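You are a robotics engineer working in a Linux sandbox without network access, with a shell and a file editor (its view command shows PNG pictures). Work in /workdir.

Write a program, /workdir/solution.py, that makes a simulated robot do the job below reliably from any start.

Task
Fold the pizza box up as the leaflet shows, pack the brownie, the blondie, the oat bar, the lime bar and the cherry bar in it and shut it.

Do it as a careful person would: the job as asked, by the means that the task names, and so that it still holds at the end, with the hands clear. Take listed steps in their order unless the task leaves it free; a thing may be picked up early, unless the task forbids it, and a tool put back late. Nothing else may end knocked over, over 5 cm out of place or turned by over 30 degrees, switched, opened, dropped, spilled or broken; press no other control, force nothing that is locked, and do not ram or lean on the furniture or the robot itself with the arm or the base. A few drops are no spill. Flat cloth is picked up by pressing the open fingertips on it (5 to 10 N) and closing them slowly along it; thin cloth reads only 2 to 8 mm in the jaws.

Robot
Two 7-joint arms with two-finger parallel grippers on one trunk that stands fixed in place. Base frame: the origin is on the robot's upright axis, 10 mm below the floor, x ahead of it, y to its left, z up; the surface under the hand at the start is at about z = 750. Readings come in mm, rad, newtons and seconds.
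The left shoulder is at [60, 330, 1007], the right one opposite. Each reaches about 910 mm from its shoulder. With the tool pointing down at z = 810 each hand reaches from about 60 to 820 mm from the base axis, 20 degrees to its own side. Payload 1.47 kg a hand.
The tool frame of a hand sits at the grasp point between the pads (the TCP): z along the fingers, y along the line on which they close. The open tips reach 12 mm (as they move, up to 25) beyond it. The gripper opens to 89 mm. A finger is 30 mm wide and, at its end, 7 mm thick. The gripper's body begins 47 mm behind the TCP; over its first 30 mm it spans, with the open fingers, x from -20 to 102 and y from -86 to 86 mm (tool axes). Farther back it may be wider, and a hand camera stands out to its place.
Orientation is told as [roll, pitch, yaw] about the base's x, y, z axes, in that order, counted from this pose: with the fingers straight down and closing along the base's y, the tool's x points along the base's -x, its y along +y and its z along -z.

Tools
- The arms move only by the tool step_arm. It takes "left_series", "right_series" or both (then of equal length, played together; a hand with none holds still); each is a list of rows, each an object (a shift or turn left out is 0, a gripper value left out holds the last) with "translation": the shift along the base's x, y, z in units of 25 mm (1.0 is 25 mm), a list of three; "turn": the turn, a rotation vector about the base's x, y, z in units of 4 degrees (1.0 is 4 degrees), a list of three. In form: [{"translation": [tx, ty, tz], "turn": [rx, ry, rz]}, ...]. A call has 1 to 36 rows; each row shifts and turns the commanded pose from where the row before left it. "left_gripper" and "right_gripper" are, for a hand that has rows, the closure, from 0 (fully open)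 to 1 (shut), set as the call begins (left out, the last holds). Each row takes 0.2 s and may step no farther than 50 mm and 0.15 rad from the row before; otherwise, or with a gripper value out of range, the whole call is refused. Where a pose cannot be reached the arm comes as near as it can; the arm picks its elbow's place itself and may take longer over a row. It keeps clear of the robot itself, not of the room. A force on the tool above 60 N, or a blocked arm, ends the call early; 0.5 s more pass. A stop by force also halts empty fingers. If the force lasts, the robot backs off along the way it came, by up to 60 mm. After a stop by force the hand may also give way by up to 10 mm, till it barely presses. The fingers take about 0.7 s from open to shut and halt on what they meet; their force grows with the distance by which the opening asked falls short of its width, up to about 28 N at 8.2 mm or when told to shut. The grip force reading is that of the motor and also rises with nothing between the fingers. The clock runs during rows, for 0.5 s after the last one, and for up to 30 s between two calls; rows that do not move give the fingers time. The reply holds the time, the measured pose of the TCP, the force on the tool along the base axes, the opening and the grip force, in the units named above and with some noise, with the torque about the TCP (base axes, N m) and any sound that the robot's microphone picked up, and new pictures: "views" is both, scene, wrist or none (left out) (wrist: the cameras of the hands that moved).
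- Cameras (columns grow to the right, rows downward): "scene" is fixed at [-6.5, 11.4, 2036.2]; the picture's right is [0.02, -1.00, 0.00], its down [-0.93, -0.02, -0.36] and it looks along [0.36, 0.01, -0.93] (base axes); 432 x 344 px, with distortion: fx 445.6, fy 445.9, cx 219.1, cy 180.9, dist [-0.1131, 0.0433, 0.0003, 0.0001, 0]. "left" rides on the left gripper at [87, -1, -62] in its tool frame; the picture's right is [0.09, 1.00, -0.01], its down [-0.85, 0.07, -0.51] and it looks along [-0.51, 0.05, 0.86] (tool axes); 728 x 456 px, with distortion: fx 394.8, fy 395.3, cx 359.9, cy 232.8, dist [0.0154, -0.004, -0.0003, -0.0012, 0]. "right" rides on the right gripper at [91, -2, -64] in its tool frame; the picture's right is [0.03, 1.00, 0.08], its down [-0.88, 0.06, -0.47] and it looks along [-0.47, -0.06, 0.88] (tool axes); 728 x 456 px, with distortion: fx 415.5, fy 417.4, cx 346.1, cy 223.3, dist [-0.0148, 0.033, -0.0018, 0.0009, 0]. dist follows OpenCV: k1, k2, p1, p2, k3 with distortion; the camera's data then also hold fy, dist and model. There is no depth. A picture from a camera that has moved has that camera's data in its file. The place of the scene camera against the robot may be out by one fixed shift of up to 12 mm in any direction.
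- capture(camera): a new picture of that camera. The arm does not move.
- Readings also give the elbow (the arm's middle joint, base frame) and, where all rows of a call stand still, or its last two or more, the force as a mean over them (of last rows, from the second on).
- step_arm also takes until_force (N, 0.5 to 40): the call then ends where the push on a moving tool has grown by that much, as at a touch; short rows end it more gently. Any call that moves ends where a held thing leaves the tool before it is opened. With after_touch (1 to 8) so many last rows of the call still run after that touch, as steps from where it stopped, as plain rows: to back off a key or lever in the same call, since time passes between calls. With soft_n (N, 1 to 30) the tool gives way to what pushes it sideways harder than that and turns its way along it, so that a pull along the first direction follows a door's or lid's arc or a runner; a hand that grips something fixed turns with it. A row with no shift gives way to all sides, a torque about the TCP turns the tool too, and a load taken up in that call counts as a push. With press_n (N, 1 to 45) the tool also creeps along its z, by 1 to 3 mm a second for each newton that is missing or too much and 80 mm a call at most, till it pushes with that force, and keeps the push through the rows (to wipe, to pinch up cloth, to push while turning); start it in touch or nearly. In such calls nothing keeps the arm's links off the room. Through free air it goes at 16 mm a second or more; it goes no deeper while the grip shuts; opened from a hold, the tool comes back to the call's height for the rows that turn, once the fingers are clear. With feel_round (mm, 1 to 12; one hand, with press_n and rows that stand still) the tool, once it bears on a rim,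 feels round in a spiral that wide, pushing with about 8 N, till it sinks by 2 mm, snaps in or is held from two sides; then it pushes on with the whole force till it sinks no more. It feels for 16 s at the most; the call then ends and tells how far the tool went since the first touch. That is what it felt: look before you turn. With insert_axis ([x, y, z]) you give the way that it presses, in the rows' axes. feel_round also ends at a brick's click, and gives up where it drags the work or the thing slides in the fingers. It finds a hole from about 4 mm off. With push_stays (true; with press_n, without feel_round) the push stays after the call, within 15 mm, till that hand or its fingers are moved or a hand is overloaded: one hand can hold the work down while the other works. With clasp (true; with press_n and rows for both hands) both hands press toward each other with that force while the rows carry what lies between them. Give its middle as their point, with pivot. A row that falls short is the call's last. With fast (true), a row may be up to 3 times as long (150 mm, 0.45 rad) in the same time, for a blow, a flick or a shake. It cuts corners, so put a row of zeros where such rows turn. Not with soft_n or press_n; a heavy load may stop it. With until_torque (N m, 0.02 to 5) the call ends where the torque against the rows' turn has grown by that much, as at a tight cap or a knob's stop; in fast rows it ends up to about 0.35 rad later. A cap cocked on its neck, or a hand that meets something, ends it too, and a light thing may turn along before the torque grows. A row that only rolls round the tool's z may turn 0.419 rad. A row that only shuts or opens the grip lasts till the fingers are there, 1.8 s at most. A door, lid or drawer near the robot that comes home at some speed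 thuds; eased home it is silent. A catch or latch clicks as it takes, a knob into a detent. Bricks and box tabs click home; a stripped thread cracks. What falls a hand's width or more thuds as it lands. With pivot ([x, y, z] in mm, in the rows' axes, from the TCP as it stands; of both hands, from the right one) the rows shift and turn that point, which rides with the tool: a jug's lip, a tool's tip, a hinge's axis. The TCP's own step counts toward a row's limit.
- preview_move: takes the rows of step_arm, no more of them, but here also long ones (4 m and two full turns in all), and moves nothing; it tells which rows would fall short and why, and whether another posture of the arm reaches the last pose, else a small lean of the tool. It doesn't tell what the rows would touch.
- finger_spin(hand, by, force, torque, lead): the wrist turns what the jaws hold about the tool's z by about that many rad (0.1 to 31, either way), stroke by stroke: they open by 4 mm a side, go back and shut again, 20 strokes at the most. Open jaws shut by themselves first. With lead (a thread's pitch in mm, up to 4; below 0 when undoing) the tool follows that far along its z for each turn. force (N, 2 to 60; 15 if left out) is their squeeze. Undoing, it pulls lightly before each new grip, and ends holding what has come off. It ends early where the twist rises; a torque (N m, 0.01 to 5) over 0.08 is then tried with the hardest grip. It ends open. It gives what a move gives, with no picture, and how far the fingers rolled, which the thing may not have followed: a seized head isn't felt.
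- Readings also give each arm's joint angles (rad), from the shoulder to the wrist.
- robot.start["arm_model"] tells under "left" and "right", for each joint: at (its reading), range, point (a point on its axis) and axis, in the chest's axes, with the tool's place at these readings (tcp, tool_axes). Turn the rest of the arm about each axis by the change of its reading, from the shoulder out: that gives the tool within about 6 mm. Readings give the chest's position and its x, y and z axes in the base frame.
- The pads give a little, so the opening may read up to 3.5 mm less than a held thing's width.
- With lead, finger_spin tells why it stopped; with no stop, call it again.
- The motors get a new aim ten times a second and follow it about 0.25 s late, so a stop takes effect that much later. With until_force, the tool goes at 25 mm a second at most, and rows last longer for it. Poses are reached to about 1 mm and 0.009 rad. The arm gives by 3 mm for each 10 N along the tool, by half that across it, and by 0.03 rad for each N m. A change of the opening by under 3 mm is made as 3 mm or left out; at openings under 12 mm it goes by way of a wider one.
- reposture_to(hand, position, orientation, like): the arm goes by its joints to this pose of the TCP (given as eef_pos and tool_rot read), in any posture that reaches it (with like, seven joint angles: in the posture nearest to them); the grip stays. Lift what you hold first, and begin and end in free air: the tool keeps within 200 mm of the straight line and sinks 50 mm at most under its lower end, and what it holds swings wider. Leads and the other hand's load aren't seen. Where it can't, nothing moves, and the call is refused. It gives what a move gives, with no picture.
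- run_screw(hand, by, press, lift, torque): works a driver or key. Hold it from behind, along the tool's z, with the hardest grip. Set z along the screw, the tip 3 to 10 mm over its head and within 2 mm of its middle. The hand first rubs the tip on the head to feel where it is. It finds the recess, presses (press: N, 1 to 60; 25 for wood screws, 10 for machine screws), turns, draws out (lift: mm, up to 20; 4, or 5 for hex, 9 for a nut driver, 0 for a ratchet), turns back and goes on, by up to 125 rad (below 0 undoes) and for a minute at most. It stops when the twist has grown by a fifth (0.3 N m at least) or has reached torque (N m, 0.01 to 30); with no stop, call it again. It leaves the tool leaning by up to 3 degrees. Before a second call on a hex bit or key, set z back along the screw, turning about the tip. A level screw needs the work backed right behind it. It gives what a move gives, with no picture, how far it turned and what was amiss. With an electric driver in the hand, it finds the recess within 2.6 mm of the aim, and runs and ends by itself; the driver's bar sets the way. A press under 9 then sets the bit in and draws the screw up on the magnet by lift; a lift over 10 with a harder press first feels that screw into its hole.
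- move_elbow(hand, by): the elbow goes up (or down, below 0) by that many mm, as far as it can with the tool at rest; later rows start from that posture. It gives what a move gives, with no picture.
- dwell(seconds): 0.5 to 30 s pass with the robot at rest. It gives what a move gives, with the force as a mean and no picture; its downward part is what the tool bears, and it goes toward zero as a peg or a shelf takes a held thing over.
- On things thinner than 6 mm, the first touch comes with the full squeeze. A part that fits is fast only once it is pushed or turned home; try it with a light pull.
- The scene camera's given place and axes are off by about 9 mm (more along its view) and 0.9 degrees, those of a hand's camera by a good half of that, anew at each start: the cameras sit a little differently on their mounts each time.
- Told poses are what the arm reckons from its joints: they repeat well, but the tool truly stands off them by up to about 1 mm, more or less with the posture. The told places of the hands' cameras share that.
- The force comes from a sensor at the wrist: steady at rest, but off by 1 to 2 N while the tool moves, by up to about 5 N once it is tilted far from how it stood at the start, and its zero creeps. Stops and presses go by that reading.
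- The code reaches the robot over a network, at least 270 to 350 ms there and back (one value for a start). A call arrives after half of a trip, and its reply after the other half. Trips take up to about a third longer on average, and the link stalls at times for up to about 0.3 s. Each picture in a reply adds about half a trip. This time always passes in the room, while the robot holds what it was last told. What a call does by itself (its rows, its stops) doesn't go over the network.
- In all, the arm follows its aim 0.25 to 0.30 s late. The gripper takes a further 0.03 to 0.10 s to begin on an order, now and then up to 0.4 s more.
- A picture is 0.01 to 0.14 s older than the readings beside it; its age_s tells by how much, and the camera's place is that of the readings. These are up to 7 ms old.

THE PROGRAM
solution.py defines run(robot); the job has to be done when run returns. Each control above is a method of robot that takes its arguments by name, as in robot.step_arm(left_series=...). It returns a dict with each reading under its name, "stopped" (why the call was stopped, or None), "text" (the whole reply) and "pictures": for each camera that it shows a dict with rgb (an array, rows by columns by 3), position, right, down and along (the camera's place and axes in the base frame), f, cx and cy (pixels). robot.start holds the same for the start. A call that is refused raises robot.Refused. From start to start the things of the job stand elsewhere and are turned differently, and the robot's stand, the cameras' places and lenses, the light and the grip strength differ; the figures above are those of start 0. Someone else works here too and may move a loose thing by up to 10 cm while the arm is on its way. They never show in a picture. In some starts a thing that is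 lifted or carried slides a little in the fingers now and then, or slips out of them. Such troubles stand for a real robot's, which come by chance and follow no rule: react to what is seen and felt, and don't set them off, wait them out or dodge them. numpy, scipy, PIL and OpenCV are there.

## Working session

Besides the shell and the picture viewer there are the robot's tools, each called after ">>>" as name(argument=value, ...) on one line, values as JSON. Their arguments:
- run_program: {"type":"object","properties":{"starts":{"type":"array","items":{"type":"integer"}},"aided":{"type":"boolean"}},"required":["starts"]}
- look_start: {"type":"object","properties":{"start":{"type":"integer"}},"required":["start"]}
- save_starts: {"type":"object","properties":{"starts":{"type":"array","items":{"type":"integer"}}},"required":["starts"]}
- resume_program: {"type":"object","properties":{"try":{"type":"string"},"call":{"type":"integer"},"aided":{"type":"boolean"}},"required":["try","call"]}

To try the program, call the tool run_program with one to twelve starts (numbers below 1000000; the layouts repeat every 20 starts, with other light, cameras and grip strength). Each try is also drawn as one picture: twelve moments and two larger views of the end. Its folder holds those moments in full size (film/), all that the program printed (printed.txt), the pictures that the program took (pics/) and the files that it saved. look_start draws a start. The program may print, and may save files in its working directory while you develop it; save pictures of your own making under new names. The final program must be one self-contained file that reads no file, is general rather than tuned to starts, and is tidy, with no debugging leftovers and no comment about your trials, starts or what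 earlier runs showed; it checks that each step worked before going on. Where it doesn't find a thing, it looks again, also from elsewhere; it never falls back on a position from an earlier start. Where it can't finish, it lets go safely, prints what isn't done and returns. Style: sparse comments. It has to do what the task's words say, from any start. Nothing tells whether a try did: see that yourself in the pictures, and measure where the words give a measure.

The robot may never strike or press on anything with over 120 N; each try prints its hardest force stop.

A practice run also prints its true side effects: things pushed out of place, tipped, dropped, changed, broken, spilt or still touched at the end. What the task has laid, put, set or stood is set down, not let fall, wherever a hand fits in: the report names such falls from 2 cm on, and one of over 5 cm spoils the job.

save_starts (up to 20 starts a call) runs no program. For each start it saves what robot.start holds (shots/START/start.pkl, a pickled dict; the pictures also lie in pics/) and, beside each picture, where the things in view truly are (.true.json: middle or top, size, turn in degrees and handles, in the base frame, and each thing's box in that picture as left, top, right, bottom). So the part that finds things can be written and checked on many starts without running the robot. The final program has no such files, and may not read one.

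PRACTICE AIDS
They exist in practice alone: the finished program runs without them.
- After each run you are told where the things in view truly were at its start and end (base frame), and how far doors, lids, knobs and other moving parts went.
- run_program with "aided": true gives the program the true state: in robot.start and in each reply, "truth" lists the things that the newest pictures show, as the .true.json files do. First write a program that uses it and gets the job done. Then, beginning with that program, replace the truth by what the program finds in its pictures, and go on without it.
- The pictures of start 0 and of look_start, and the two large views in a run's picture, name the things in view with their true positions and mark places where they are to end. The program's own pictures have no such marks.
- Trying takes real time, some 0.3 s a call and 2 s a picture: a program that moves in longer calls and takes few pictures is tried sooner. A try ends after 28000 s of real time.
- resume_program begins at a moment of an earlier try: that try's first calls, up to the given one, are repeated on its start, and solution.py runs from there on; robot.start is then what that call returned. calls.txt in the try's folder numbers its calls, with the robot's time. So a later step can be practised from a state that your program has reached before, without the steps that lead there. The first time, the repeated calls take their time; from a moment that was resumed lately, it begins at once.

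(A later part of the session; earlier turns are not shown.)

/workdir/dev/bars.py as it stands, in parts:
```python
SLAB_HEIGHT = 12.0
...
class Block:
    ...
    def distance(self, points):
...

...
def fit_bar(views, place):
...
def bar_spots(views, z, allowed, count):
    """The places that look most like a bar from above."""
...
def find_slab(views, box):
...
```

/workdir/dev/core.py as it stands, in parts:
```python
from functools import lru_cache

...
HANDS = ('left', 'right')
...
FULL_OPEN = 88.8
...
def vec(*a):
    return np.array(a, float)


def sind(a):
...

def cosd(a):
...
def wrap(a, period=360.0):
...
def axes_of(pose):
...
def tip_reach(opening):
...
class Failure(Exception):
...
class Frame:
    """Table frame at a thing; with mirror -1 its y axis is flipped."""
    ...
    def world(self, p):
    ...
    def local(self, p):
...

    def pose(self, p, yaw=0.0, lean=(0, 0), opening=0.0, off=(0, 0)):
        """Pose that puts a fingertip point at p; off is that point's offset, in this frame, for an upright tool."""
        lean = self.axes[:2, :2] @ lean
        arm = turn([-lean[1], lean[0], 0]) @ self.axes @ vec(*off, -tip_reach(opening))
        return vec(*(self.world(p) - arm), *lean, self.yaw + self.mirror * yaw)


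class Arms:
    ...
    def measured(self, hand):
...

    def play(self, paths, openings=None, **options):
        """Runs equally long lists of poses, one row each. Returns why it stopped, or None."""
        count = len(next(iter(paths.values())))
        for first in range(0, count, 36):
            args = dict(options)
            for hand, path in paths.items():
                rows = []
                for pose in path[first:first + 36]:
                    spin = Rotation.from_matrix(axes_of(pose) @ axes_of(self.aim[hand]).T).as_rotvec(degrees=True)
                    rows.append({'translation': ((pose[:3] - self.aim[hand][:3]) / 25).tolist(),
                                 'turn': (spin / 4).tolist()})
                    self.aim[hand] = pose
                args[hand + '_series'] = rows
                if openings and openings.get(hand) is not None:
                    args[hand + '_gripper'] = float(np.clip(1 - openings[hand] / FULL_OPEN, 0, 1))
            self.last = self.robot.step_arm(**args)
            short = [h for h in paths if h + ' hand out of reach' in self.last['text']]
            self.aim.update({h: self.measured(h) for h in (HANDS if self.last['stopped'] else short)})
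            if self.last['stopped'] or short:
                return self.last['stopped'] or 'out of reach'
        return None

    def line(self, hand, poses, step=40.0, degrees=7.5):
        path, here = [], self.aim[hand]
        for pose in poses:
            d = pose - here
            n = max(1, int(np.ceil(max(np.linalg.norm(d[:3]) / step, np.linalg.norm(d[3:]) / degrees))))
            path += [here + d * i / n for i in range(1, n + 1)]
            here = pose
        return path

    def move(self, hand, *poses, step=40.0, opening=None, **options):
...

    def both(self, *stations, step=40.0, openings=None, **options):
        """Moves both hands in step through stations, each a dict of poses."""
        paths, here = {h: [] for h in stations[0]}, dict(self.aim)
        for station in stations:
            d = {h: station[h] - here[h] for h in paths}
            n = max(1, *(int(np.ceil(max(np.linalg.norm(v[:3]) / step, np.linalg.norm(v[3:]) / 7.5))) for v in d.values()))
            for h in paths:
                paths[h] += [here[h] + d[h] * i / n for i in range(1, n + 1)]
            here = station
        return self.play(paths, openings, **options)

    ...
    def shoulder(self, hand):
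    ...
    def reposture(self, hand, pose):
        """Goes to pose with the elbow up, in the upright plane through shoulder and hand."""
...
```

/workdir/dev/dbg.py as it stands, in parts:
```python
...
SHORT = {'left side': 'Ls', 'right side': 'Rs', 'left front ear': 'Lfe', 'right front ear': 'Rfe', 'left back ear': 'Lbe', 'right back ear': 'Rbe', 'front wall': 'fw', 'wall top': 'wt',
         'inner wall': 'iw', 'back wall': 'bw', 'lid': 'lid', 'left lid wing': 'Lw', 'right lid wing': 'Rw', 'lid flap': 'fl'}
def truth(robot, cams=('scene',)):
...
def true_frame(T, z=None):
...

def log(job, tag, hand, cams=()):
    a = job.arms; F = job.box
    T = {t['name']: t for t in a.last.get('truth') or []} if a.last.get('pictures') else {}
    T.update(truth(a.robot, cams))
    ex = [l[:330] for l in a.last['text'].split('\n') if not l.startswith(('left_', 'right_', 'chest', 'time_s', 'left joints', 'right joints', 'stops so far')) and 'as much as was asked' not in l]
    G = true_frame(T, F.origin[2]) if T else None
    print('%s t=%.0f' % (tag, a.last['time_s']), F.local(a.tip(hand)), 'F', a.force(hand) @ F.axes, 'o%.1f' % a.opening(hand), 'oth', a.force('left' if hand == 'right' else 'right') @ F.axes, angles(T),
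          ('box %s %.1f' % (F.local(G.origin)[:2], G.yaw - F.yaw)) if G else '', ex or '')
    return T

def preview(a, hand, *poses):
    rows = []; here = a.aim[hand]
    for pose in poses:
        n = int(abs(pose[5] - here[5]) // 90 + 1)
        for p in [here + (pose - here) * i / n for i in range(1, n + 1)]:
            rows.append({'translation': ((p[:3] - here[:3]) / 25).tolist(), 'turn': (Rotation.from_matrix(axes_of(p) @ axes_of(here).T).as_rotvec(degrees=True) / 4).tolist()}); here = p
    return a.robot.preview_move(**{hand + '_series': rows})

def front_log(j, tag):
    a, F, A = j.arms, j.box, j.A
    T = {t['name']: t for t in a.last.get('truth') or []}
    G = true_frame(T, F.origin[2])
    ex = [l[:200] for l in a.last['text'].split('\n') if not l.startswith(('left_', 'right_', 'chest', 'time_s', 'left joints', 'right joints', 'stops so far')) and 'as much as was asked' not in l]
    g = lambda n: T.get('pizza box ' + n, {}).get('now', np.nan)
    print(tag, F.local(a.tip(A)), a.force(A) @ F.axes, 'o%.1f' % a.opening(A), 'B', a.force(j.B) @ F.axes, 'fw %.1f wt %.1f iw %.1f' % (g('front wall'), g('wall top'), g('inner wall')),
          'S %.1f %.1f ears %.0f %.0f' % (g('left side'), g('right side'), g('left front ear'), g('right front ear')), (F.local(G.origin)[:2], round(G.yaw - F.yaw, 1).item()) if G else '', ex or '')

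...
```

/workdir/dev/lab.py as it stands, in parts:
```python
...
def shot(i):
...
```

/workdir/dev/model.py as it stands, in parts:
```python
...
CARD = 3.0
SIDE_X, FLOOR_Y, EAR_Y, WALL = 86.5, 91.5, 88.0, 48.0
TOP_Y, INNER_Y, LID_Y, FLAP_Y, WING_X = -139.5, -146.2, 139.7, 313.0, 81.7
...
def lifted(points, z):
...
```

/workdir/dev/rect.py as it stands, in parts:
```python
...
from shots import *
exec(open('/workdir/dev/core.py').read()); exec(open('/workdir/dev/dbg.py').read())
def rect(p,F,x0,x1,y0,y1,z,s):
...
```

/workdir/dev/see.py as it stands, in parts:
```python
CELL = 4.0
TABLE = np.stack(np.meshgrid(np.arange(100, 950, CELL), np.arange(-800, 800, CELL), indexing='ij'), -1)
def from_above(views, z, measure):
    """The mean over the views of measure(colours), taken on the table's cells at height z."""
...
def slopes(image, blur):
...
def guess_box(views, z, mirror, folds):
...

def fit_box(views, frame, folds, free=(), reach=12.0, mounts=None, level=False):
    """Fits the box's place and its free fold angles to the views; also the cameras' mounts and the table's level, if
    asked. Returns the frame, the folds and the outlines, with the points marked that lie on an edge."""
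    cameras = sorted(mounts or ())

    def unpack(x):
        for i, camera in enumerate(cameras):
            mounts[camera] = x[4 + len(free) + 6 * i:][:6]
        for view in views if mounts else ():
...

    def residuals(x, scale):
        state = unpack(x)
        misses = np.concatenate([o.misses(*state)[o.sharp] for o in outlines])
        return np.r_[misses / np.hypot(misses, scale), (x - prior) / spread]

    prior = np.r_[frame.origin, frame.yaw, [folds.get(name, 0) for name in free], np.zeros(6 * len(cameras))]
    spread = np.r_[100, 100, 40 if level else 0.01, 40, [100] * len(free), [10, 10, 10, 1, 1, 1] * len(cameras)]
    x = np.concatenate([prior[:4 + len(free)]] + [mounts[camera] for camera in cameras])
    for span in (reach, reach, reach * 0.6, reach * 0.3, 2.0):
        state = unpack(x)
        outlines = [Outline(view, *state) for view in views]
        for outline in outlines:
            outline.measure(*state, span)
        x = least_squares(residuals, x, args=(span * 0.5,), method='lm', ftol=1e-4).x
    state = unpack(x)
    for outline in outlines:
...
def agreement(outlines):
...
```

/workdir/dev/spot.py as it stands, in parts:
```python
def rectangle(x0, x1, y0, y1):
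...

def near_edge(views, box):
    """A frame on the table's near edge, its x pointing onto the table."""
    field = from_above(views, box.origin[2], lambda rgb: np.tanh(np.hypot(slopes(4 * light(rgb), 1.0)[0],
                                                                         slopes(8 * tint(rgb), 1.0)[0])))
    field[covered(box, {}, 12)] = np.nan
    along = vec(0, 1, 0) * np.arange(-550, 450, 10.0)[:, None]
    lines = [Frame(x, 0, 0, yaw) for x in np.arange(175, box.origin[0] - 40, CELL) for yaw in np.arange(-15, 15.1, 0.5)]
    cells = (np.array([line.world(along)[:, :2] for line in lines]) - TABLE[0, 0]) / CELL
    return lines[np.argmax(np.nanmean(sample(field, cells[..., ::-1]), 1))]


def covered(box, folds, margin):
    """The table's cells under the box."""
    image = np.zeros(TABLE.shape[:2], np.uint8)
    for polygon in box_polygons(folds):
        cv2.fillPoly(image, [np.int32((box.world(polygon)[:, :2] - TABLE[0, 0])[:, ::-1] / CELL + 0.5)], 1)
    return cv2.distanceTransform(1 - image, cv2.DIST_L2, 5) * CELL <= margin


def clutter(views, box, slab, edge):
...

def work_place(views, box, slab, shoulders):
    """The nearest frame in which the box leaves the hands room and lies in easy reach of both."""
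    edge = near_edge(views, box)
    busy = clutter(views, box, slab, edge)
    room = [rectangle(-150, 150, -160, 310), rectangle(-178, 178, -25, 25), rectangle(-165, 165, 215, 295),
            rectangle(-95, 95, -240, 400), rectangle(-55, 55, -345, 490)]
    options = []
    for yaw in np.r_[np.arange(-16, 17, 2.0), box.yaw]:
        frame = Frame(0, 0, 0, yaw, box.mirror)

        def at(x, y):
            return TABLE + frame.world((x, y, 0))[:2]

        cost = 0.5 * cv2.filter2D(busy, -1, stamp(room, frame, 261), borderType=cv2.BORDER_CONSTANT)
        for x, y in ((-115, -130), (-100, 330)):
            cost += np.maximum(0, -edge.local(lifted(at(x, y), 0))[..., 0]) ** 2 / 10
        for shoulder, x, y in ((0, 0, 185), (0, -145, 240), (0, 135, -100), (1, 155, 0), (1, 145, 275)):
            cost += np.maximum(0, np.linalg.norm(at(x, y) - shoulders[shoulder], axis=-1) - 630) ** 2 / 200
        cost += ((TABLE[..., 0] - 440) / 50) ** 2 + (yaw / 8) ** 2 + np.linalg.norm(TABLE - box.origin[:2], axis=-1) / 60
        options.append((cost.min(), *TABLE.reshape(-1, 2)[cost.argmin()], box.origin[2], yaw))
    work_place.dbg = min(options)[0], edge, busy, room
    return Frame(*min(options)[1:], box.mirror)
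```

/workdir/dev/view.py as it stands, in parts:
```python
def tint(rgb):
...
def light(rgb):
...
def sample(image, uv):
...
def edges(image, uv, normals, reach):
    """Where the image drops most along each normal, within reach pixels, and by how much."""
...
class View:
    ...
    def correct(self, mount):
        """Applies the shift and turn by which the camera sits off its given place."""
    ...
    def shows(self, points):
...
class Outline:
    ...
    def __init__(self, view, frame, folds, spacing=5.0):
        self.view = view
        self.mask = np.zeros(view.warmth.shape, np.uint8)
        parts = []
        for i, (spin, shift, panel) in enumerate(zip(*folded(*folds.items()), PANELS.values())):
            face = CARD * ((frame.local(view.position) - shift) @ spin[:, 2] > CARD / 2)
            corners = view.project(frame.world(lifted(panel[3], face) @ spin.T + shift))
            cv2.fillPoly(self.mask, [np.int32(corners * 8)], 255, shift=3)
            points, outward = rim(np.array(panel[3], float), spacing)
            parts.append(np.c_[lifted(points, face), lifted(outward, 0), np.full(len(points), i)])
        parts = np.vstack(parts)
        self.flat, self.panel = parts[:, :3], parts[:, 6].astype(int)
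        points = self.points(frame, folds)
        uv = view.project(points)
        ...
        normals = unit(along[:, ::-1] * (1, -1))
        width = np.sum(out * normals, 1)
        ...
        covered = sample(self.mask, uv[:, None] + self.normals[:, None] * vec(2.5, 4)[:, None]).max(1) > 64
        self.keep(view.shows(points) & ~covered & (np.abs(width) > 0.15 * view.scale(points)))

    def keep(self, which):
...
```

View /workdir/v/b.png

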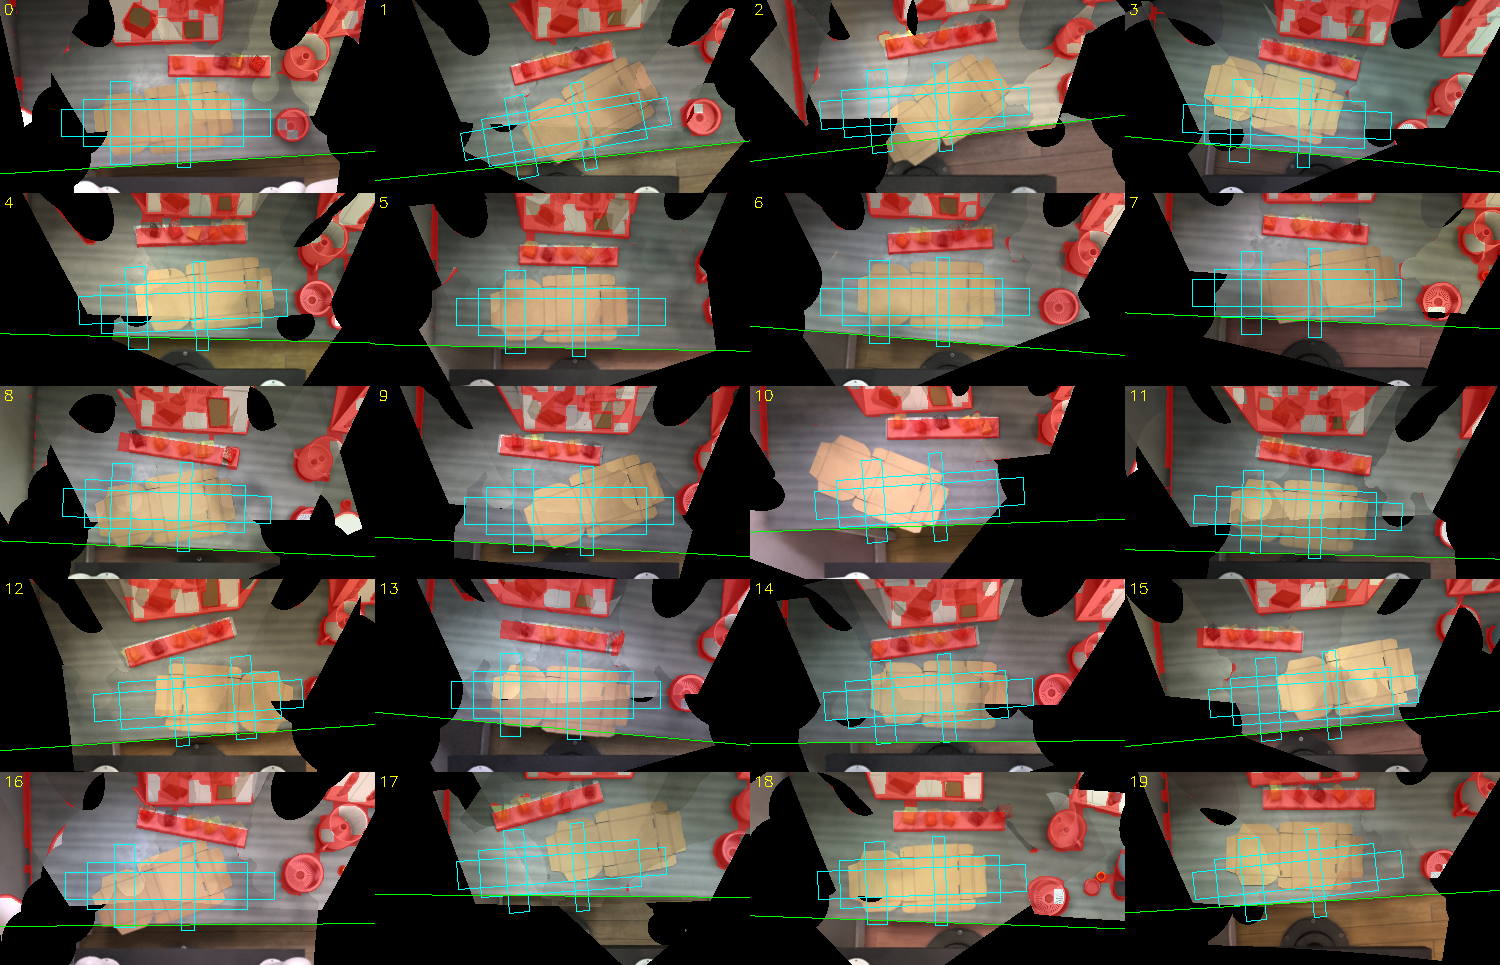

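```bash
cd /workdir
python3 - <<'EOF'
s=open('dev/core.py').read()
s=s.replace("def pose(self, p, yaw=0.0, lean=(0, 0), opening=0.0, off=(0, 0)):","def pose(self, p, yaw=0.0, lean=(0, 0), off=(0, 0), opening=0.0):")
s=s.replace('''"""Runs equally long lists of poses, one row each. Returns why it stopped, or None."""''','''"""Runs equally long lists of poses, one row each. Tells whether a wanted touch ended them."""''')
s=s.replace("def play(self, paths, openings=None, **options):","def play(self, paths, openings=None, touch=False, **options):")
s=s.replace('''            if self.last['stopped'] or short:
                return self.last['stopped'] or 'out of reach'
        return None''','''            if touch and self.last['stopped']:
                return True
            if self.last['stopped'] or short:
                raise Failure(self.last['stopped'] or 'a pose is out of reach')
        return False''')
a=s.index("    def line(self"); b=s.index("    def both(self")
s=s[:a]+'''    def move(self, hand, *poses, opening=None, **options):
        return self.both(*[{hand: pose} for pose in poses], openings={hand: opening}, **options)

    def grip(self, hand, opening):
        self.move(hand, self.aim[hand], opening=opening)
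        return self.last[hand + '_grasp_force']

    def settle(self, *hands):
        """Takes the free hands' small offsets from their aims out of the moves that follow."""
        self.aim.update({hand: self.measured(hand) for hand in hands})

'''+s[b:]
open('dev/core.py','w').write(s)

s=open('dev/view.py').read()
s=s.replace("        self.keep(view.shows(points) & ~covered &","        glare = sample(view.rgb, uv[:, None] - 3 * self.normals[:, None])[:, 0, 2] > 235\n        self.keep(view.shows(points) & ~covered & ~glare &")
open('dev/view.py','w').write(s)

s=open('dev/spot.py').read()
a=s.index("def near_edge"); b=s.index("def covered")
s=s[:a]+'''def strongest_line(field, nearest, farthest):
    """A frame on the line across the table along which the field is highest."""
    along = vec(0, 1, 0) * np.arange(-550, 450, 10.0)[:, None]
    lines = [Frame(x, 0, 0, yaw) for x in np.arange(nearest, farthest, CELL) for yaw in np.arange(-16, 16.1, 0.5)]
    cells = (np.array([line.world(along)[:, :2] for line in lines]) - TABLE[0, 0]) / CELL
    return lines[np.argmax(np.nanmean(sample(field, cells[..., ::-1]), 1))]


def near_edge(views, box):
    field = from_above(views, box.origin[2], lambda rgb: np.tanh(np.hypot(slopes(4 * light(rgb), 1.0)[0],
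                                                                         slopes(8 * tint(rgb), 1.0)[0])))
    field[covered(box, {}, 12)] = np.nan
    return strongest_line(field, 175, max(200, box.origin[0] - 40))


def leaflet_foot(views, slab):
    field = from_above(views, slab.place[2] - SLAB_HEIGHT, lambda rgb: np.tanh(slopes(4 * light(rgb), 1.0)[0]))
    return strongest_line(field * (slab.frame.local(lifted(TABLE, 0))[..., 0] > 0), slab.place[0], slab.place[0] + 200)


'''+s[b:]
s=s.replace('''def work_place(views, box, slab, shoulders):''','''def work_place(box, edge, busy, shoulders):''').replace('''    edge = near_edge(views, box)
    busy = clutter(views, box, slab, edge)
''','').replace("    work_place.dbg = min(options)[0], edge, busy, room\n","")
open('dev/spot.py','w').write(s)
EOF
cat > dev/scene.py <<'EOF'


CAMERAS = HANDS + ('scene',)
SIGN = {'left': 1, 'right': -1}


def apart(a, b):
    """How far the box's corners lie from each other in two frames."""
    corners = lifted(rectangle(-135, 135, -190, 350), 0)
    return np.linalg.norm(a.world(corners) - b.world(corners), axis=1).max()


class Scene:
    """Finds the box and what stands round it, and keeps track of its place and folds."""

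    def __init__(self, robot):
        self.robot, self.arms = robot, Arms(robot)
        self.mounts = {camera: np.zeros(6) for camera in CAMERAS}
        self.cameras, self.folds = CAMERAS, {}
        self.box = self.slab = self.edge = self.busy = self.leaflet = None
        self.front, self.rear = 'right', 'left'

    def look(self, cameras=None):
        return [View(c, {**self.arms.last, **self.robot.capture(camera=c)}, self.mounts[c]) for c in cameras or self.cameras]

    def overview(self, attempt=0):
        x, y = ((330, 0), (400, -110), (400, 110))[attempt % 3]
        poses = {hand: vec(x, y + 170 * s, 1100, 12, 0, 0) for hand, s in SIGN.items()}
        return poses

    def find_blank(self, views):
        fits = []
        for mirror in (1, -1):
            mounts = {hand: np.zeros(6) for hand in HANDS}
            for view in views:
                view.correct(mounts[view.camera])
            fits.append(fit_box(views, guess_box(views, 742, mirror, {}), {}, reach=25, mounts=mounts, level=True))
        frame, _, outlines = max(fits, key=lambda fit: agreement(fit[2]))
        if agreement(outlines) < 0.65:
            raise Failure('the flat box is not to be seen')
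        self.box = frame
        self.front, self.rear = HANDS[::-frame.mirror]

    def feel_table(self):
        a, F, levels = self.arms, self.box, []
        for hand, y, yaw in ((self.front, -20, -270), (self.rear, 240, 270)):
            a.move(hand, F.pose((0, y, 150), yaw), F.pose((0, y, 30), yaw), step=25)
            if not a.move(hand, F.pose((0, y, -15), yaw), step=1.5, touch=True, until_force=3):
                raise Failure('the table is not where it was seen')
            levels.append(a.tip(hand)[2] - CARD + 0.3)
            a.move(hand, F.pose((0, y, 150), yaw))
        if np.ptp(levels) > 3:
            raise Failure('the hands felt the table at different heights')
        F.origin[2] = np.mean(levels)

    def survey(self, attempt):
        """Views the blank from four sides, which also shows how the cameras sit, and feels the table's height."""
        a = self.arms
        for hand, pose in self.overview(attempt).items():
            a.reposture(hand, pose)
        a.both(dict(a.aim), openings=dict.fromkeys(HANDS, 0))
        *views, fixed = self.look(CAMERAS)
        self.find_blank(views)
        x, y = np.clip(self.box.world((0, 80, 0))[:2], (380, -100), (520, 100))
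        for dx, dy, z, lean_x, lean_y, yaw in ((0, 200, 1060, 0, 8, 90), (50, 150, 1020, -8, 0, 180), (0, 200, 930, 0, 0, 270)):
            a.both({hand: vec(x + dx, y + dy * s, z, lean_x, lean_y * s, yaw * s) for hand, s in SIGN.items()})
            views += self.look(HANDS)
        mounts = {hand: np.zeros(6) for hand in HANDS}
        self.box, _, outlines = fit_box(views, self.box, {}, reach=20, mounts=mounts, level=True)
        if min(agreement(outlines[:2]), agreement(outlines[-2:])) < 0.65:
            raise Failure('the box moved while it was viewed')
        self.feel_table()
        self.box = fit_box(views, self.box, {}, reach=8, mounts=mounts)[0]
        self.mounts.update(mounts)
        self.cameras = CAMERAS if self.align(fixed) else HANDS
        views = views[:6] + [fixed] * ('scene' in self.cameras)
        self.slab = find_slab(views, self.box)
        if self.slab.quality < 0.4:
            raise Failure('the slab is not to be seen')
        self.edge, self.leaflet = near_edge(views, self.box), leaflet_foot(views, self.slab)
        self.busy = clutter(views, self.box, self.slab, self.edge)

    def align(self, view):
        """Finds how the fixed camera sits from where it sees the blank."""
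        view.correct(np.zeros(6))
        middle = (0, 80, 0)
        seen = guess_box([view], self.box.origin[2], self.box.mirror, {}).world(middle)
        for shift in (np.zeros(3), view.axes @ (self.box.world(middle) - seen)):
            mounts = {view.camera: np.r_[shift, 0, 0, 0]}
            if agreement(fit_box([view], self.box, {}, reach=30, mounts=mounts, fixed=True)[2]) > 0.75:
                self.mounts.update(mounts)
                return True
        return False

    def locate(self, *free):
        self.box, self.folds, outlines = fit_box(self.look(), self.box, self.folds, free)
        return outlines

    def approach(self, station, *free):
        """Takes hands to the poses that station gives, again if the box turns out to lie elsewhere."""
        for _ in range(4):
            before = self.box
            self.arms.both(station())
            self.locate(*free)
            if apart(before, self.box) < 8:
                return
        raise Failure('the box does not lie still')
EOF
python3 - <<'EOF'
s=open('/workdir/dev/see.py').read()
s=s.replace("mounts=None, level=False):","mounts=None, level=False, fixed=False):")
s=s.replace("    x = np.concatenate([prior[:4","    if fixed:\n        spread[:4] = 0.01\n    x = np.concatenate([prior[:4")
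open('/workdir/dev/see.py','w').write(s)
EOF
mv dev/fold.py dev/old_fold.py
cat > dev/fold.py <<'EOF'


SIDES = (('near', -1), ('far', 1))


def both_of(part):
    return [f'{at} {part}' for at, _ in SIDES]


class Crease:
    """Poses for a shut hand that works a panel with its fingers' narrow side, from outside the hinge."""

    def __init__(self, job, hand, hinge, out, length, yaw, aside=(0, 0)):
        self.job, self.hand, self.length, self.yaw = job, hand, length, yaw
        self.hinge, self.out, self.aside = vec(*hinge), vec(*out), vec(*aside)

    def at(self, distance, z, lean=0.0, push=(0, 0)):
        """The leading tip edge so far out from the hinge; push is the force inward and downward."""
        box = self.job.box
        pose = box.pose((*(self.hinge + self.out * distance), z), self.yaw, self.out * lean + self.aside, -15 * self.out)
        return pose - self.job.arms.give(self.hand, box.axes @ vec(*self.out * push[0], push[1]))

    def on_edge(self, angle, along, down=0.0):
        """Presses the panel's cut edge toward the hinge, so that friction carries it up to this angle."""
        c, s, lift = cosd(angle), sind(angle), 3.5 * min(1, angle / 9)
        return self.at(self.length * c + 1.5 * s, 1.5 + self.length * s - 1.5 * c, -2,
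                       (along * c + lift * s, along * s - lift * c + down))

    def pry(self, force, angle, hold=0):
        edge = self.length * vec(cosd(angle), sind(angle))
        return ([self.at(self.length + 4, -1, -2)] + [self.on_edge(0, f, 3) for f in (0, 8, 0.7 * force)]
                + [self.on_edge(0, force, 2)] + [self.on_edge(t, force) for t in np.linspace(0, angle, 8)]
                + [self.on_edge(angle, 0.55 * force)] * hold + [self.on_edge(angle, 9), self.at(edge[0] + 7, edge[1] - 3)])


class Folding(Scene):
    def creases(self, hinge, length, y=0):
        return (Crease(self, self.front, (-hinge, y), (-1, 0), length, 0),
                Crease(self, self.rear, (hinge, y), (1, 0), length, 180))

    def together(self, creases, poses, **options):
        paths = {crease.hand: poses(crease) for crease in creases}
        return self.arms.both(*[dict(zip(paths, station)) for station in zip(*paths.values())], **options)

    def lower(self, *creases):
        """Brings the fingertips down beside the panels' edges."""
        self.together(creases, lambda c: [c.at(c.length + 5, 70), c.at(c.length + 5, 42)], step=20)
        self.together(creases, lambda c: [c.at(c.length + 5, 7)], until_force=6)
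        self.arms.settle(*[crease.hand for crease in creases])

    def press(self, hand, y, force, lean=12):
        """Holds the card down at this place of its middle line."""
        a, s = self.arms, 1 if hand == self.rear else -1
        finger = Crease(self, hand, (0, y), (0, s), 0, 270 * s)
        a.move(hand, finger.at(0, 90, lean), finger.at(0, 60, lean))
        a.move(hand, finger.at(0, 10, lean), step=12)
        give = a.give(hand, vec(0, 0, force))
        a.move(hand, finger.at(0, CARD, lean) - give * min(1, 35 / np.linalg.norm(give[:3])), step=5)

    def lift(self, hand, z=90):
        a = self.arms
        here = a.measured(hand)
        a.move(hand, here, here + vec(0, 0, max(0, z - self.box.local(a.tip(hand))[2]), 0, 0, 0))
        a.settle(hand)

    def stations(self, front, rear):
        return {self.front: self.box.pose(front[:3], front[3]), self.rear: self.box.pose(rear[:3], rear[3])}

    def slide_blank(self, attempt):
        """Takes the blank between the fingertips by its ends and slides it to where there is room to fold it."""
        a = self.arms
        ends = (Crease(self, self.front, (0, -192), (0, -1), 0, -90), Crease(self, self.rear, (0, 351.5), (0, 1), 0, 90))
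        goal = work_place(self.box, self.edge, self.busy, [a.shoulder(self.front), a.shoulder(self.rear)])
        a.both(self.stations((0, -90, 170, -90), (0, 250, 170, 90)))
        for _ in range(4):
            self.approach(lambda: {end.hand: end.at(5, 90) for end in ends})
            start = self.box
            if apart(start, goal) < 7:
                return
            self.lower(*ends)
            self.together(ends, lambda end: [end.at(4, 0.4, -2), end.at(0, 0.4, -2, (5, 0))], step=3)
            path = []
            for k in np.linspace(0, 1, int(apart(start, goal) / 20) + 2)[1:]:
                self.box = Frame(*(start.origin + k * (goal.origin - start.origin)), start.yaw + k * (goal.yaw - start.yaw),
                                 start.mirror)
                path.append({end.hand: end.at(0, 0.4, -2, (5, 0)) for end in ends})
            if a.both(*path, touch=True, until_force=14):
                self.box = start
                for hand in HANDS:
                    self.lift(hand)
            else:
                self.together(ends, lambda end: [end.at(4, 1), end.at(5, 30)], step=8)
        raise Failure('the blank does not follow the fingers')

    def fold_sides(self, attempt):
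        a, sides = self.arms, self.creases(SIDE_X, WALL)
        a.both(self.stations((-120, -110, 150, 0), (120, 170, 150, 180)))
        self.approach(lambda: {side.hand: side.at(WALL + 5, 90) for side in sides})
        self.lower(*sides)
        self.together(sides, lambda side: side.pry(28, 42) + [side.at(50, 20), side.at(50, 5)], step=10)

        def face(side, t):
            if t < 90:
                return side.at(WALL * cosd(t) + 1.5 * sind(t) - 2, min(WALL * sind(t) - 10, 38))
            return side.at(38 * cosd(t) - 0.5 * sind(t), 1.5 + 38 * sind(t) + 0.5 * cosd(t), (t - 90) / 5)

        self.together(sides, lambda side: [face(side, t) for t in (20, 30, 40, 50, 60, 75, 90, 105, 120, 135)])
        for side, s in zip(sides, (-1, 1)):
            side.hinge[1], side.aside[1] = 40 * s, 6 * s
        self.together(sides, lambda side: [side.at(-39.5, 37, 6)] + [
            side.at(WALL * cosd(t) - 5, 3.5 + WALL * sind(t), 6, (0, f)) for t, f in ((150, 15), (163, 24))], step=6)
        self.robot.dwell(seconds=3)
        self.note('sides flat')
        self.together(sides, lambda side: [side.at(d, z, 6) for d, z in ((-39.5, 37), (-16, 50), (9, 60), (19, 110))], step=12)
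        self.folds.update(dict.fromkeys(both_of('side'), 97))
        self.folds.update(dict.fromkeys(both_of('front ear') + both_of('back ear'), -35))
        self.locate(*self.folds)

    def turn_ear(self, hand, end, s):
        def pose(angle, z=20):
            normal = vec(s * cosd(angle), end * sind(angle))
            p = vec(s * SIDE_X, end * EAR_Y) + 38 * vec(-s * sind(angle), end * cosd(angle))
            return self.box.pose((*(p + normal * (1.5 + np.abs(normal) @ (15, 6))), z), 180 * end)

        a = self.arms
        a.move(hand, pose(-75, 75))
        a.move(hand, pose(-75), step=14)
        a.move(hand, *[pose(t) for t in range(-60, 121, 15)], pose(135, 15), pose(150, 10), pose(163, 9), *[pose(172, 9)] * 7)
        self.note('ear flat')
        a.move(hand, pose(160, 10), pose(140, 15), pose(120), pose(100), pose(80), pose(60), pose(60, 75))

    def fold_ears(self, attempt):
        self.approach(lambda: self.stations((-130, -120, 110, -180), (60, 200, 110, 270)), *self.folds)
        for hand, holder, y, end, part in ((self.front, self.rear, 200, -1, 'front ear'), (self.rear, self.front, -170, 1, 'back ear')):
            self.press(holder, y, 15)
            self.lift(hand)
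            for at, s in SIDES:
                self.turn_ear(hand, end, s)
                self.folds[f'{at} {part}'] = 95
        self.lift(self.front)
        self.approach(lambda: self.stations((0, -110, 130, -270), (0, 130, 130, 270)), *self.folds)

    def square_sides(self):
        for _, s in SIDES[::-1]:
            self.arms.move(self.front, *[self.box.pose((s * x, -60, z), -270, off=(-6 * s, 0)) for x, z in (
                (108, 75), (108, 34), (92, 34), (86, 34), (86, 34), (100, 34), (100, 75))], step=20)
        self.folds.update(dict.fromkeys(both_of('side'), 92))

    def raise_front(self, attempt):
        a, wall = self.arms, Crease(self, self.front, (0, TOP_Y), (0, -1), 53, -270)
        self.press(self.rear, 65, 42)
        self.locate()
        self.square_sides()
        self.approach(lambda: {self.front: wall.at(58, 90)})
        self.lower(wall)
        a.move(self.front, *wall.pry(19, 48), wall.at(60, 20), wall.at(59, 5, 8), step=10)
        self.note('pried')
        a.move(self.front, *[wall.at(92 * cosd(t) - WALL, 80 * sind(t), min(4 + t, 15))
                             for t in (4, 10, 16, 22, 30, 40, 50, 60, 70, 80, 90)], step=10)
        self.note('raised')

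    def roll_inner_wall(self, attempt):
        a, hand = self.arms, self.front
        outside, inside = (Crease(self, hand, (0, 0), (0, s), 0, -270) for s in (-1, 1))
        a.move(hand, outside.at(80, 72, 8), outside.at(72, 65, 6), outside.at(60, 62, 8), inside.at(-76, 57, -8), step=4)
        self.note('over')
        a.move(hand, *[inside.at(y, z, 0, (0, f)) for y, z, f in (
            (-76, 53, 8), (-75, 49, 10), (-74, 44, 8), (-70, 34, 6), (-65, 20, 3), (-62, 8, 2))],
            inside.at(-58, 3, -2, (0, 3)), step=3)
        self.note('low')
        a.move(hand, *[inside.at(y, z, -1, (f, 0)) for y, z, f in (
            (-66, 3, 6), (-69, 3.5, 12), (-73, 4, 15), (-77, 4, 17), (-80, 4, 18), (-83.3, 4, 19), (-83.3, 4, 24))], step=1.5)
        self.note('home')
        a.move(hand, inside.at(-65, 8), inside.at(-40, 12), inside.at(-40, 80), step=10)
        self.folds.update(front=90, top=75, inner=105)
        self.approach(lambda: {hand: self.box.pose((0, -87, 90), -270)}, 'front')
        top = Crease(self, hand, (0, -102), (0, 1), 0, -270)
        a.move(hand, top.at(0, 58), step=15)
        a.move(hand, top.at(0, 52, 0, (0, 10)), top.at(0, 51, 0, (0, 30)), step=2)
        self.note('latched')
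        for hand in HANDS:
            self.lift(hand)
        self.folds.update(front=90, top=90, inner=90)
        self.approach(lambda: self.stations((0, -110, 130, -270), (0, 130, 130, 270)), 'front')

    def crease_wings(self, attempt):
        wings = self.creases(WING_X, 40, 240)
        self.arms.both(self.stations((-140, -40, 150, 0), (140, 240, 150, 180)))
        self.approach(lambda: {wing.hand: wing.at(45, 90) for wing in wings})
        self.lower(*wings)
        self.together(wings, lambda wing: wing.pry(26, 44, 14) + [wing.at(46, 30), wing.at(46, 120)], step=12)
        self.folds.update(dict.fromkeys(both_of('wing'), 20))
        self.locate(*both_of('wing'))

    def raise_back(self, attempt):
        a, flap = self.arms, Crease(self, self.rear, (0, FLAP_Y), (0, 1), 39, 270)
        a.both(self.stations((-100, 100, 120, -90), (100, 370, 120, 270)))
        self.approach(lambda: {self.rear: flap.at(44, 90)})
        self.press(self.front, 195, 42)
        self.lower(flap)
        a.move(self.rear, *flap.pry(22, 42, 14), flap.at(47, 14), flap.at(46, 4, 8), step=10)
        self.note('under')
        self.lift(self.front)
        self.press(self.front, -60, 20, 6)
        lid = Crease(self, self.rear, (0, FLOOR_Y), (0, 1), 0, 270)
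        a.move(self.rear, *[lid.at(250 * cosd(t), 238 * sind(t), min(8 + 2 * t, 22))
                            for t in (1, 3, 6, 10, 15, *range(20, 91, 10), 99)], step=15)
        self.note('back')
        a.move(self.rear, *[lid.at(250 * cosd(t), 238 * sind(t), 22) for t in (85, 70, 55, 45)], lid.at(240, 170, 10),
               lid.at(295, 170, 10), step=25)
        self.lift(self.front)
        self.folds.update(back=31, flap=25)
        self.locate('back', 'flap')

    def fold_lid_parts(self, attempt):
        a, lid = self.arms, Crease(self, self.front, (0, FLOOR_Y), (0, -1), 0, -270)

        def on_lid(t):
            return lid.at(2 * sind(t) - 100 * cosd(t), 1.5 + 100 * sind(t) + 7 * cosd(t), 12)

        def face(part, t, down=0):
            if t < 90:
                return part.at(39 * cosd(t) + 1.5 * sind(t) - 1, np.clip(39 * sind(t) - 10, 4, 30))
            return part.at(30 * cosd(t) + 0.5 * sind(t), 1.5 + 30 * sind(t) - 0.5 * cosd(t), min((t - 90) / 5, 8), (0, down))

        a.move(self.front, *[on_lid(t) for t in (65, 50, 40, 30, 20, 10, 5)], step=10)
        a.move(self.front, lid.at(-100, 9.2, 12, (0, 20)), step=5)
        self.note('lid flat', True)
        for part, most in ((Crease(self, self.rear, (0, FLAP_Y), (0, 1), 39, 270), 138),
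                           *[(Crease(self, self.rear, (s * WING_X, 275), (s, 0), 39, 180, (0, 12)), 172) for s in (1, -1)]):
            way = [face(part, t) for t in (20, 30, 40, 50, 60, 75, 90, 105, 120, 135, 150, 165) if t < most]
            a.move(self.rear, part.at(47, 75), part.at(47, 40), part.at(47, 20), part.at(47, 5), *way, *[face(part, most, 4)] * 10)
            self.note('part flat')
            a.move(self.rear, *way[10:3:-1], part.at(30, 75))
        a.move(self.rear, self.box.pose((0, 385, 75), 270))
        self.note('parts', True)
        a.move(self.front, *[on_lid(t) for t in (0, 10, 20, 30, 40, 50, 65)], lid.at(30, 120, 12), step=15)
        self.folds.update(dict.fromkeys(both_of('wing'), 96), back=25, flap=77)
        a.move(self.rear, self.box.pose((0, 385, 220), 270))
        self.approach(lambda: self.stations((0, -40, 200, -270), (0, 300, 280, 270)), 'back', 'flap', *both_of('wing'))

    def shut_lid(self, attempt):
        """One hand swings the lid over while the other stands on the front wall and guides the flap in."""
        a, lid = self.arms, Crease(self, self.rear, (0, FLOOR_Y), (0, 1), 0, 270)
        guide = Crease(self, self.front, (0, -81), (0, -1), 0, -270)

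        def behind(back, fold, radius=156, down=0):
            t = back + fold
            lean = np.interp(t, (90, 150), (22, 6))
            along = max(t, 90 - lean)
            p = (48.2 * vec(cosd(back), sind(back)) + (radius + 18) * vec(cosd(t), sind(t))
                 + 1.5 * vec(sind(t), 1 - cosd(t)) - 18 * vec(cosd(along), sind(along)))
            return lid.at(*p, lean, (0, down))

        a.both(self.stations((0, -110, 220, -270), (0, 300, 280, 270)), openings=dict.fromkeys(HANDS, 0))
        self.approach(lambda: {self.front: guide.at(0, 110, 18), self.rear: lid.at(280, 200, 10)}, 'back')
        a.move(self.front, guide.at(0, 60, 18), step=15)
        a.settle(self.front)
        a.move(self.front, guide.at(0, 55, 18, (0, 10)), step=4)
        a.move(self.rear, lid.at(275, 45, 20), behind(15, 0), step=20)
        a.move(self.rear, behind(22, 0), behind(30, 6), *[behind(b, 12) for b in (40, 50, 60, 70, 80, 89)], behind(90, 22), step=15)
        a.move(self.rear, *[behind(90, t, 60 / sind(t)) for t in (25, 30, 40, 50, 60)], step=5, until_force=15)
        self.note('lid 60')
        a.move(self.rear, *[behind(90, t, 68, 4) for t in (70, 76, 82)], step=3, until_force=18)
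        self.note('lid 82')
        a.move(self.front, guide.at(4, 62, 18), guide.at(120, 90, 18))
        a.move(self.rear, behind(90, 90, 72, 5), step=2)
        self.robot.dwell(seconds=4)
        self.note('lid 90')
        a.move(self.rear, behind(90, 80, 72), behind(90, 30, 100), step=6)
        self.folds.update(dict.fromkeys(['back', 'lid', 'flap'] + both_of('wing'), 90))
        self.approach(lambda: self.stations((-110, -110, 150, 0), (110, 140, 150, 180)), 'lid')
EOF
cat > dev/pack.py <<'EOF'


BARS = 5
SLOTS = ((31, 2), (31, -48), (31, 52), (-31, -30), (-31, 34))


def hand_points(opening):
    """Corners of the fingers, the gripper's body and its camera, in tool axes."""
    tip, half = tip_reach(opening), opening / 2
    parts = [(x, half + out, tip - back) for x in (-15, 0, 15) for out, back in ((0, 0), (7, 0), (9, 15), (16, 22), (22, 40))]
    parts += [(x, half + 42, -47) for x in (-20, 20)] + [(x, 25, z) for x, z in ((102, -47), (120, -80), (-45, -110))]
    return np.array([(x, s * y, z) for x, y, z in parts for s in (-1, 1)])


class Grasp:
    """A hold on two sides of a bar; the hand may lean about its closing line, away from its camera."""

    def __init__(self, hand, bar, yaw, lean):
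        self.hand, self.bar, self.yaw, self.lean = hand, bar, yaw, lean
        self.opening = bar.size[0] + 14

    def pose(self, place, yaw):
        """The pose that holds the bar level with its foot at place."""
        return Frame(*place, yaw).pose((-4 * sind(self.lean), 0, 4 + 15 * sind(self.lean)), lean=(self.lean, 0),
                                       opening=self.bar.size[0])

    def above(self, height):
        return self.pose(self.bar.place + (0, 0, height), self.yaw)


class Job(Folding):
    def __init__(self, robot):
        super().__init__(robot)
        self.packed = []

    def parked(self, hand):
        return vec(380, 240 * SIGN[hand], 1050, 6, 0, 0)

    def loose_bars(self, views):
        table = self.box.origin[2]
        allowed = ((self.slab.distance(TABLE) < 130) & ~covered(self.box, self.folds, 10)
                   & (self.leaflet.local(lifted(TABLE, 0))[..., 0] < -10))
        bars = []
        for spot in bar_spots(views, table + SLAB_HEIGHT, allowed, BARS + 3 - len(self.packed)):
            bar = fit_bar(views, vec(*spot, table + SLAB_HEIGHT * (self.slab.distance(spot) < 3)))
            if bar.quality > 0.5 and all(other.distance(bar.place) > 10 for other in bars):
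                bars.append(bar)
        return sorted(bars, key=lambda bar: -bar.quality)[:BARS - len(self.packed)]

    def clearance(self, grasp, bars):
        pose = grasp.above(0)
        points = pose[:3] + hand_points(grasp.opening) @ axes_of(pose).T
        x, y, z = self.box.local(points).T
        rim_height = np.maximum(53, (y - FLOOR_Y) * np.tan(np.radians(self.folds.get('back', 0))) + 50)
        gaps = [0.5 * z - self.leaflet.local(points)[:, 0] - 8,
                np.max([np.abs(x) - 90, np.abs(y - 110) - 205, z - rim_height], 0) - 3]
        gaps += [np.maximum(bar.distance(points), 3 * (points[:, 2] - bar.place[2] - bar.size[2]))
                 for bar in bars if bar is not grasp.bar]
        return np.min(gaps)

    def choose_grasp(self, bars):
        a, options = self.arms, []
        for bar, (hand, s), quarter, lean in product(bars, SIGN.items(), range(4), (0, 10, 18, 26, 34)):
            azimuth = a.azimuth(hand, bar.place)
            twist = (s * (bar.frame.yaw + 90 * quarter - azimuth)) % 360
            grasp = Grasp(hand, bar, azimuth + s * twist, lean)
            pose = grasp.above(0)
            stretch = np.linalg.norm(pose[:2] - 260 * axes_of(pose)[:2, 2] - a.shoulder(hand))
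            if 25 < twist < 325 and stretch < 695:
                gap = self.clearance(grasp, bars)
                options.append((min(gap, 10) - lean / 8 - stretch / 100 - abs(twist - 180) / 300, gap, len(options), grasp))
        if not options or max(options)[1] < -3:
            raise Failure('no bar can be reached')
        return max(options)[3]

    def squeeze(self, grasp):
        """Shuts the fingers in small steps till they hold the bar lightly."""
        a, opening = self.arms, grasp.bar.size[0] + 0.5
        for _ in range(7):
            force = a.grip(grasp.hand, opening)
            self.note('grip %.1f' % (opening - grasp.bar.size[0]))
            if force > 2.2:
                return
            a.grip(grasp.hand, opening + 4)
            opening -= np.clip((3.3 - force) / 1.6, 0.7, 1.8)
        raise Failure('the fingers found no bar')

    def pack_one(self, grasp):
        a, hand, F = self.arms, grasp.hand, self.box
        a.move(hand, grasp.pose(F.world((110, np.clip(F.local(grasp.bar.place)[1], -150, 150), 230)), grasp.yaw),
               opening=grasp.opening)
        a.move(hand, grasp.above(150), grasp.above(60))
        bar = fit_bar(self.look(), grasp.bar.place)
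        self.note('hover', bar=bar)
        if bar.quality < 0.5 or np.linalg.norm(bar.place - grasp.bar.place) > 6:
            a.move(hand, grasp.above(200))
            return
        grasp.yaw += wrap(bar.frame.yaw - grasp.yaw, 90)
        grasp.bar = bar
        a.move(hand, grasp.above(28))
        a.settle(hand)
        a.move(hand, grasp.above(0), until_force=4)
        self.squeeze(grasp)
        x, y = SLOTS[len(self.packed)]
        flip = grasp.lean > 5 and y > 10
        yaw = F.yaw + F.mirror * ((270 if flip else 90) if hand == self.rear else (-90 if flip else -270))
        high = F.origin[2] + 66 - bar.place[2]
        a.move(hand, grasp.above(high), grasp.pose(F.world((170, 0, 66)), grasp.yaw), step=20)
        a.move(hand, *[grasp.pose(F.world((x, min(y, 10), 66)), t) for t in np.linspace(grasp.yaw, yaw, 6)],
               grasp.pose(F.world((x, y, 66)), yaw), step=20)
        self.locate('back')
        F = self.box
        a.move(hand, grasp.pose(F.world((x, y, 36)), yaw), step=12)
        a.settle(hand)
        a.move(hand, grasp.pose(F.world((x, y, CARD)), yaw), until_force=7)
        self.note('set')
        a.grip(hand, a.opening(hand) + 8)
        a.move(hand, grasp.pose(F.world((x, y, 40)), yaw), step=10)
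        a.move(hand, grasp.pose(F.world((x, y, 130)), yaw))
        self.packed.append(fit_bar(self.look(), F.world((x, y, CARD))))
        self.note('packed', bar=self.packed[-1])
        a.move(hand, grasp.pose(F.world((x, y, 230)), yaw))

    def pack(self, attempt):
        for _ in range(2 * BARS):
            if len(self.packed) == BARS:
                return
            self.arms.both({hand: self.parked(hand) for hand in HANDS}, openings=dict.fromkeys(HANDS, FULL_OPEN))
            self.pack_one(self.choose_grasp(self.loose_bars(self.look())))
        raise Failure('not all bars could be packed')
EOF
sed -i 's/^from functools import lru_cache/from functools import lru_cache\nfrom itertools import product/' dev/core.py
python3 - <<'EOF'
s=open('/workdir/dev/dbg.py').read()
a=s.index("def log(job"); b=s.index("def preview")
c=s.index("def front_log")
s=s[:a]+s[b:c]
open('/workdir/dev/dbg.py','w').write(s)
EOF
cat > dev/aid.py <<'EOF'

import pickle, traceback
REC = []
def squash(r):
    r = {k: v for k, v in r.items() if k not in ('text', 'arm_model')}
    r['pictures'] = {c: dict(p, rgb=cv2.imencode('.png', p['rgb'])[1]) for c, p in r['pictures'].items()}
    return r

class Dev(Job):
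    cheat = True; stage = ''; T = {}; quiet = ()
    def look(self, cameras=None):
        rs = [(c, {**self.arms.last, **self.robot.capture(camera=c)}) for c in cameras or self.cameras]
        self.T = {t['name']: t for c, r in rs for t in r.get('truth') or []}
        REC.append(dict(stage=self.stage, shots=[(c, squash(r)) for c, r in rs], T=self.T, mounts=dict(self.mounts), folds=dict(self.folds),
                        box=self.box and (*self.box.origin, self.box.yaw, self.box.mirror), state=self.state(), time=self.arms.last['time_s']))
        return [View(c, r, self.mounts[c]) for c, r in rs]
    def state(self):
        f = lambda F: F and (*F.origin, F.yaw, F.mirror)
        b = lambda B: B and (*B.place, B.frame.yaw, tuple(B.size))
        return dict(edge=f(self.edge), leaflet=f(self.leaflet), slab=b(self.slab), packed=[b(x) for x in self.packed], cameras=self.cameras)
    def locate(self, *free, **kw):
        before, folds = self.box, dict(self.folds)
        out = super().locate(*free, **kw)
        REC[-1]['free'] = free
        G = true_frame(self.T, self.box.origin[2])
        print('  L%d t=%.0f ok %.2f' % (len(REC) - 1, self.arms.last['time_s'], agreement(out)), 'moved %.1f' % apart(before, self.box),
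              G and 'err %s %.1f' % (G.local(self.box.origin)[:2], self.box.yaw - G.yaw), self.changes())
        if self.cheat:
            self.folds = folds
            if G and apart(G, self.box) > 3: self.box = G
        return out
    told = {}
    def changes(self):
        now = {s: self.T['pizza box ' + n]['now'] for n, s in SHORT.items() if 'pizza box ' + n in self.T}
        new = {s: v for s, v in now.items() if abs(v - self.told.get(s, 0)) > 1.5}
        self.told = {**self.told, **new}
        return ' '.join('%s=%.0f' % kv for kv in new.items())
    def note(self, tag, look=False, bar=None):
        a, F = self.arms, self.box
        if look: self.look()
        elif bar is None and not tag.startswith('grip') and 'truth' in self.robot.start: self.T = truth(self.robot, [self.front if tag in ('pried', 'raised', 'over', 'low', 'home', 'latched', 'lid 60', 'lid 82') else self.rear])
        if bar is not None:
            T = [t for n, t in self.T.items() if not n.startswith('pizza')]
            t = min(T, key=lambda t: np.linalg.norm(bar.place[:2] - t['centre'][:2])) if T else None
            print(' ', tag, F.local(bar.place), 'q %.2f' % bar.quality, t and (t['name'], bar.place[:2] - t['centre'][:2], round(wrap(bar.frame.yaw - t['yaw'], 90)), bar.size[::2] - t['size'][::2]))
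        elif tag.startswith('grip'): print('  ', tag, '%.1f' % max(a.last[h + '_grasp_force'] for h in HANDS), end='')
        else: print(' ', tag, *['%s F%s' % (F.local(a.tip(h)), np.int32(np.round(a.force(h) @ F.axes))) for h in (self.front, self.rear) if F.local(a.tip(h))[2] < 85], self.changes(), [l for l in a.last['text'].split('\n') if 'heard' in l] or '')

def dev_run(job, names):
    try:
        for n in names.split():
            job.stage = n; print(n); getattr(job, n)(0)
            if n == 'survey':
                G = true_frame(job.T); print('  err', G.local(job.box.origin), job.cameras, 'slab', job.slab.place, job.slab.size, round(job.slab.quality, 2), 'edge', job.edge.origin[0], job.edge.yaw, 'leaflet', job.leaflet.origin[0], job.leaflet.yaw)
    except Exception:
        print(traceback.format_exc()[-700:], [l[:300] for l in job.arms.last['text'].split('\n') if not l.startswith(('left_', 'right_', 'chest'))]); job.note('failed', True)
    pickle.dump(REC, open('rec.pkl', 'wb'))
ALL = 'survey slide_blank fold_sides fold_ears raise_front roll_inner_wall crease_wings raise_back fold_lid_parts pack shut_lid'
EOF
cat > dev/mka.sh <<'EOF'
#!/bin/bash
cd /workdir; dev/mk.sh core model view see bars spot scene fold pack dbg aid
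EOF
chmod +x dev/mka.sh; dev/mka.sh <<'EOF'
def run(robot):
    dev_run(Dev(robot), ALL)
EOF
python3 -m pyflakes solution.py 2>&1 | head
```

```text
python3.13: No module named pyflakes
```

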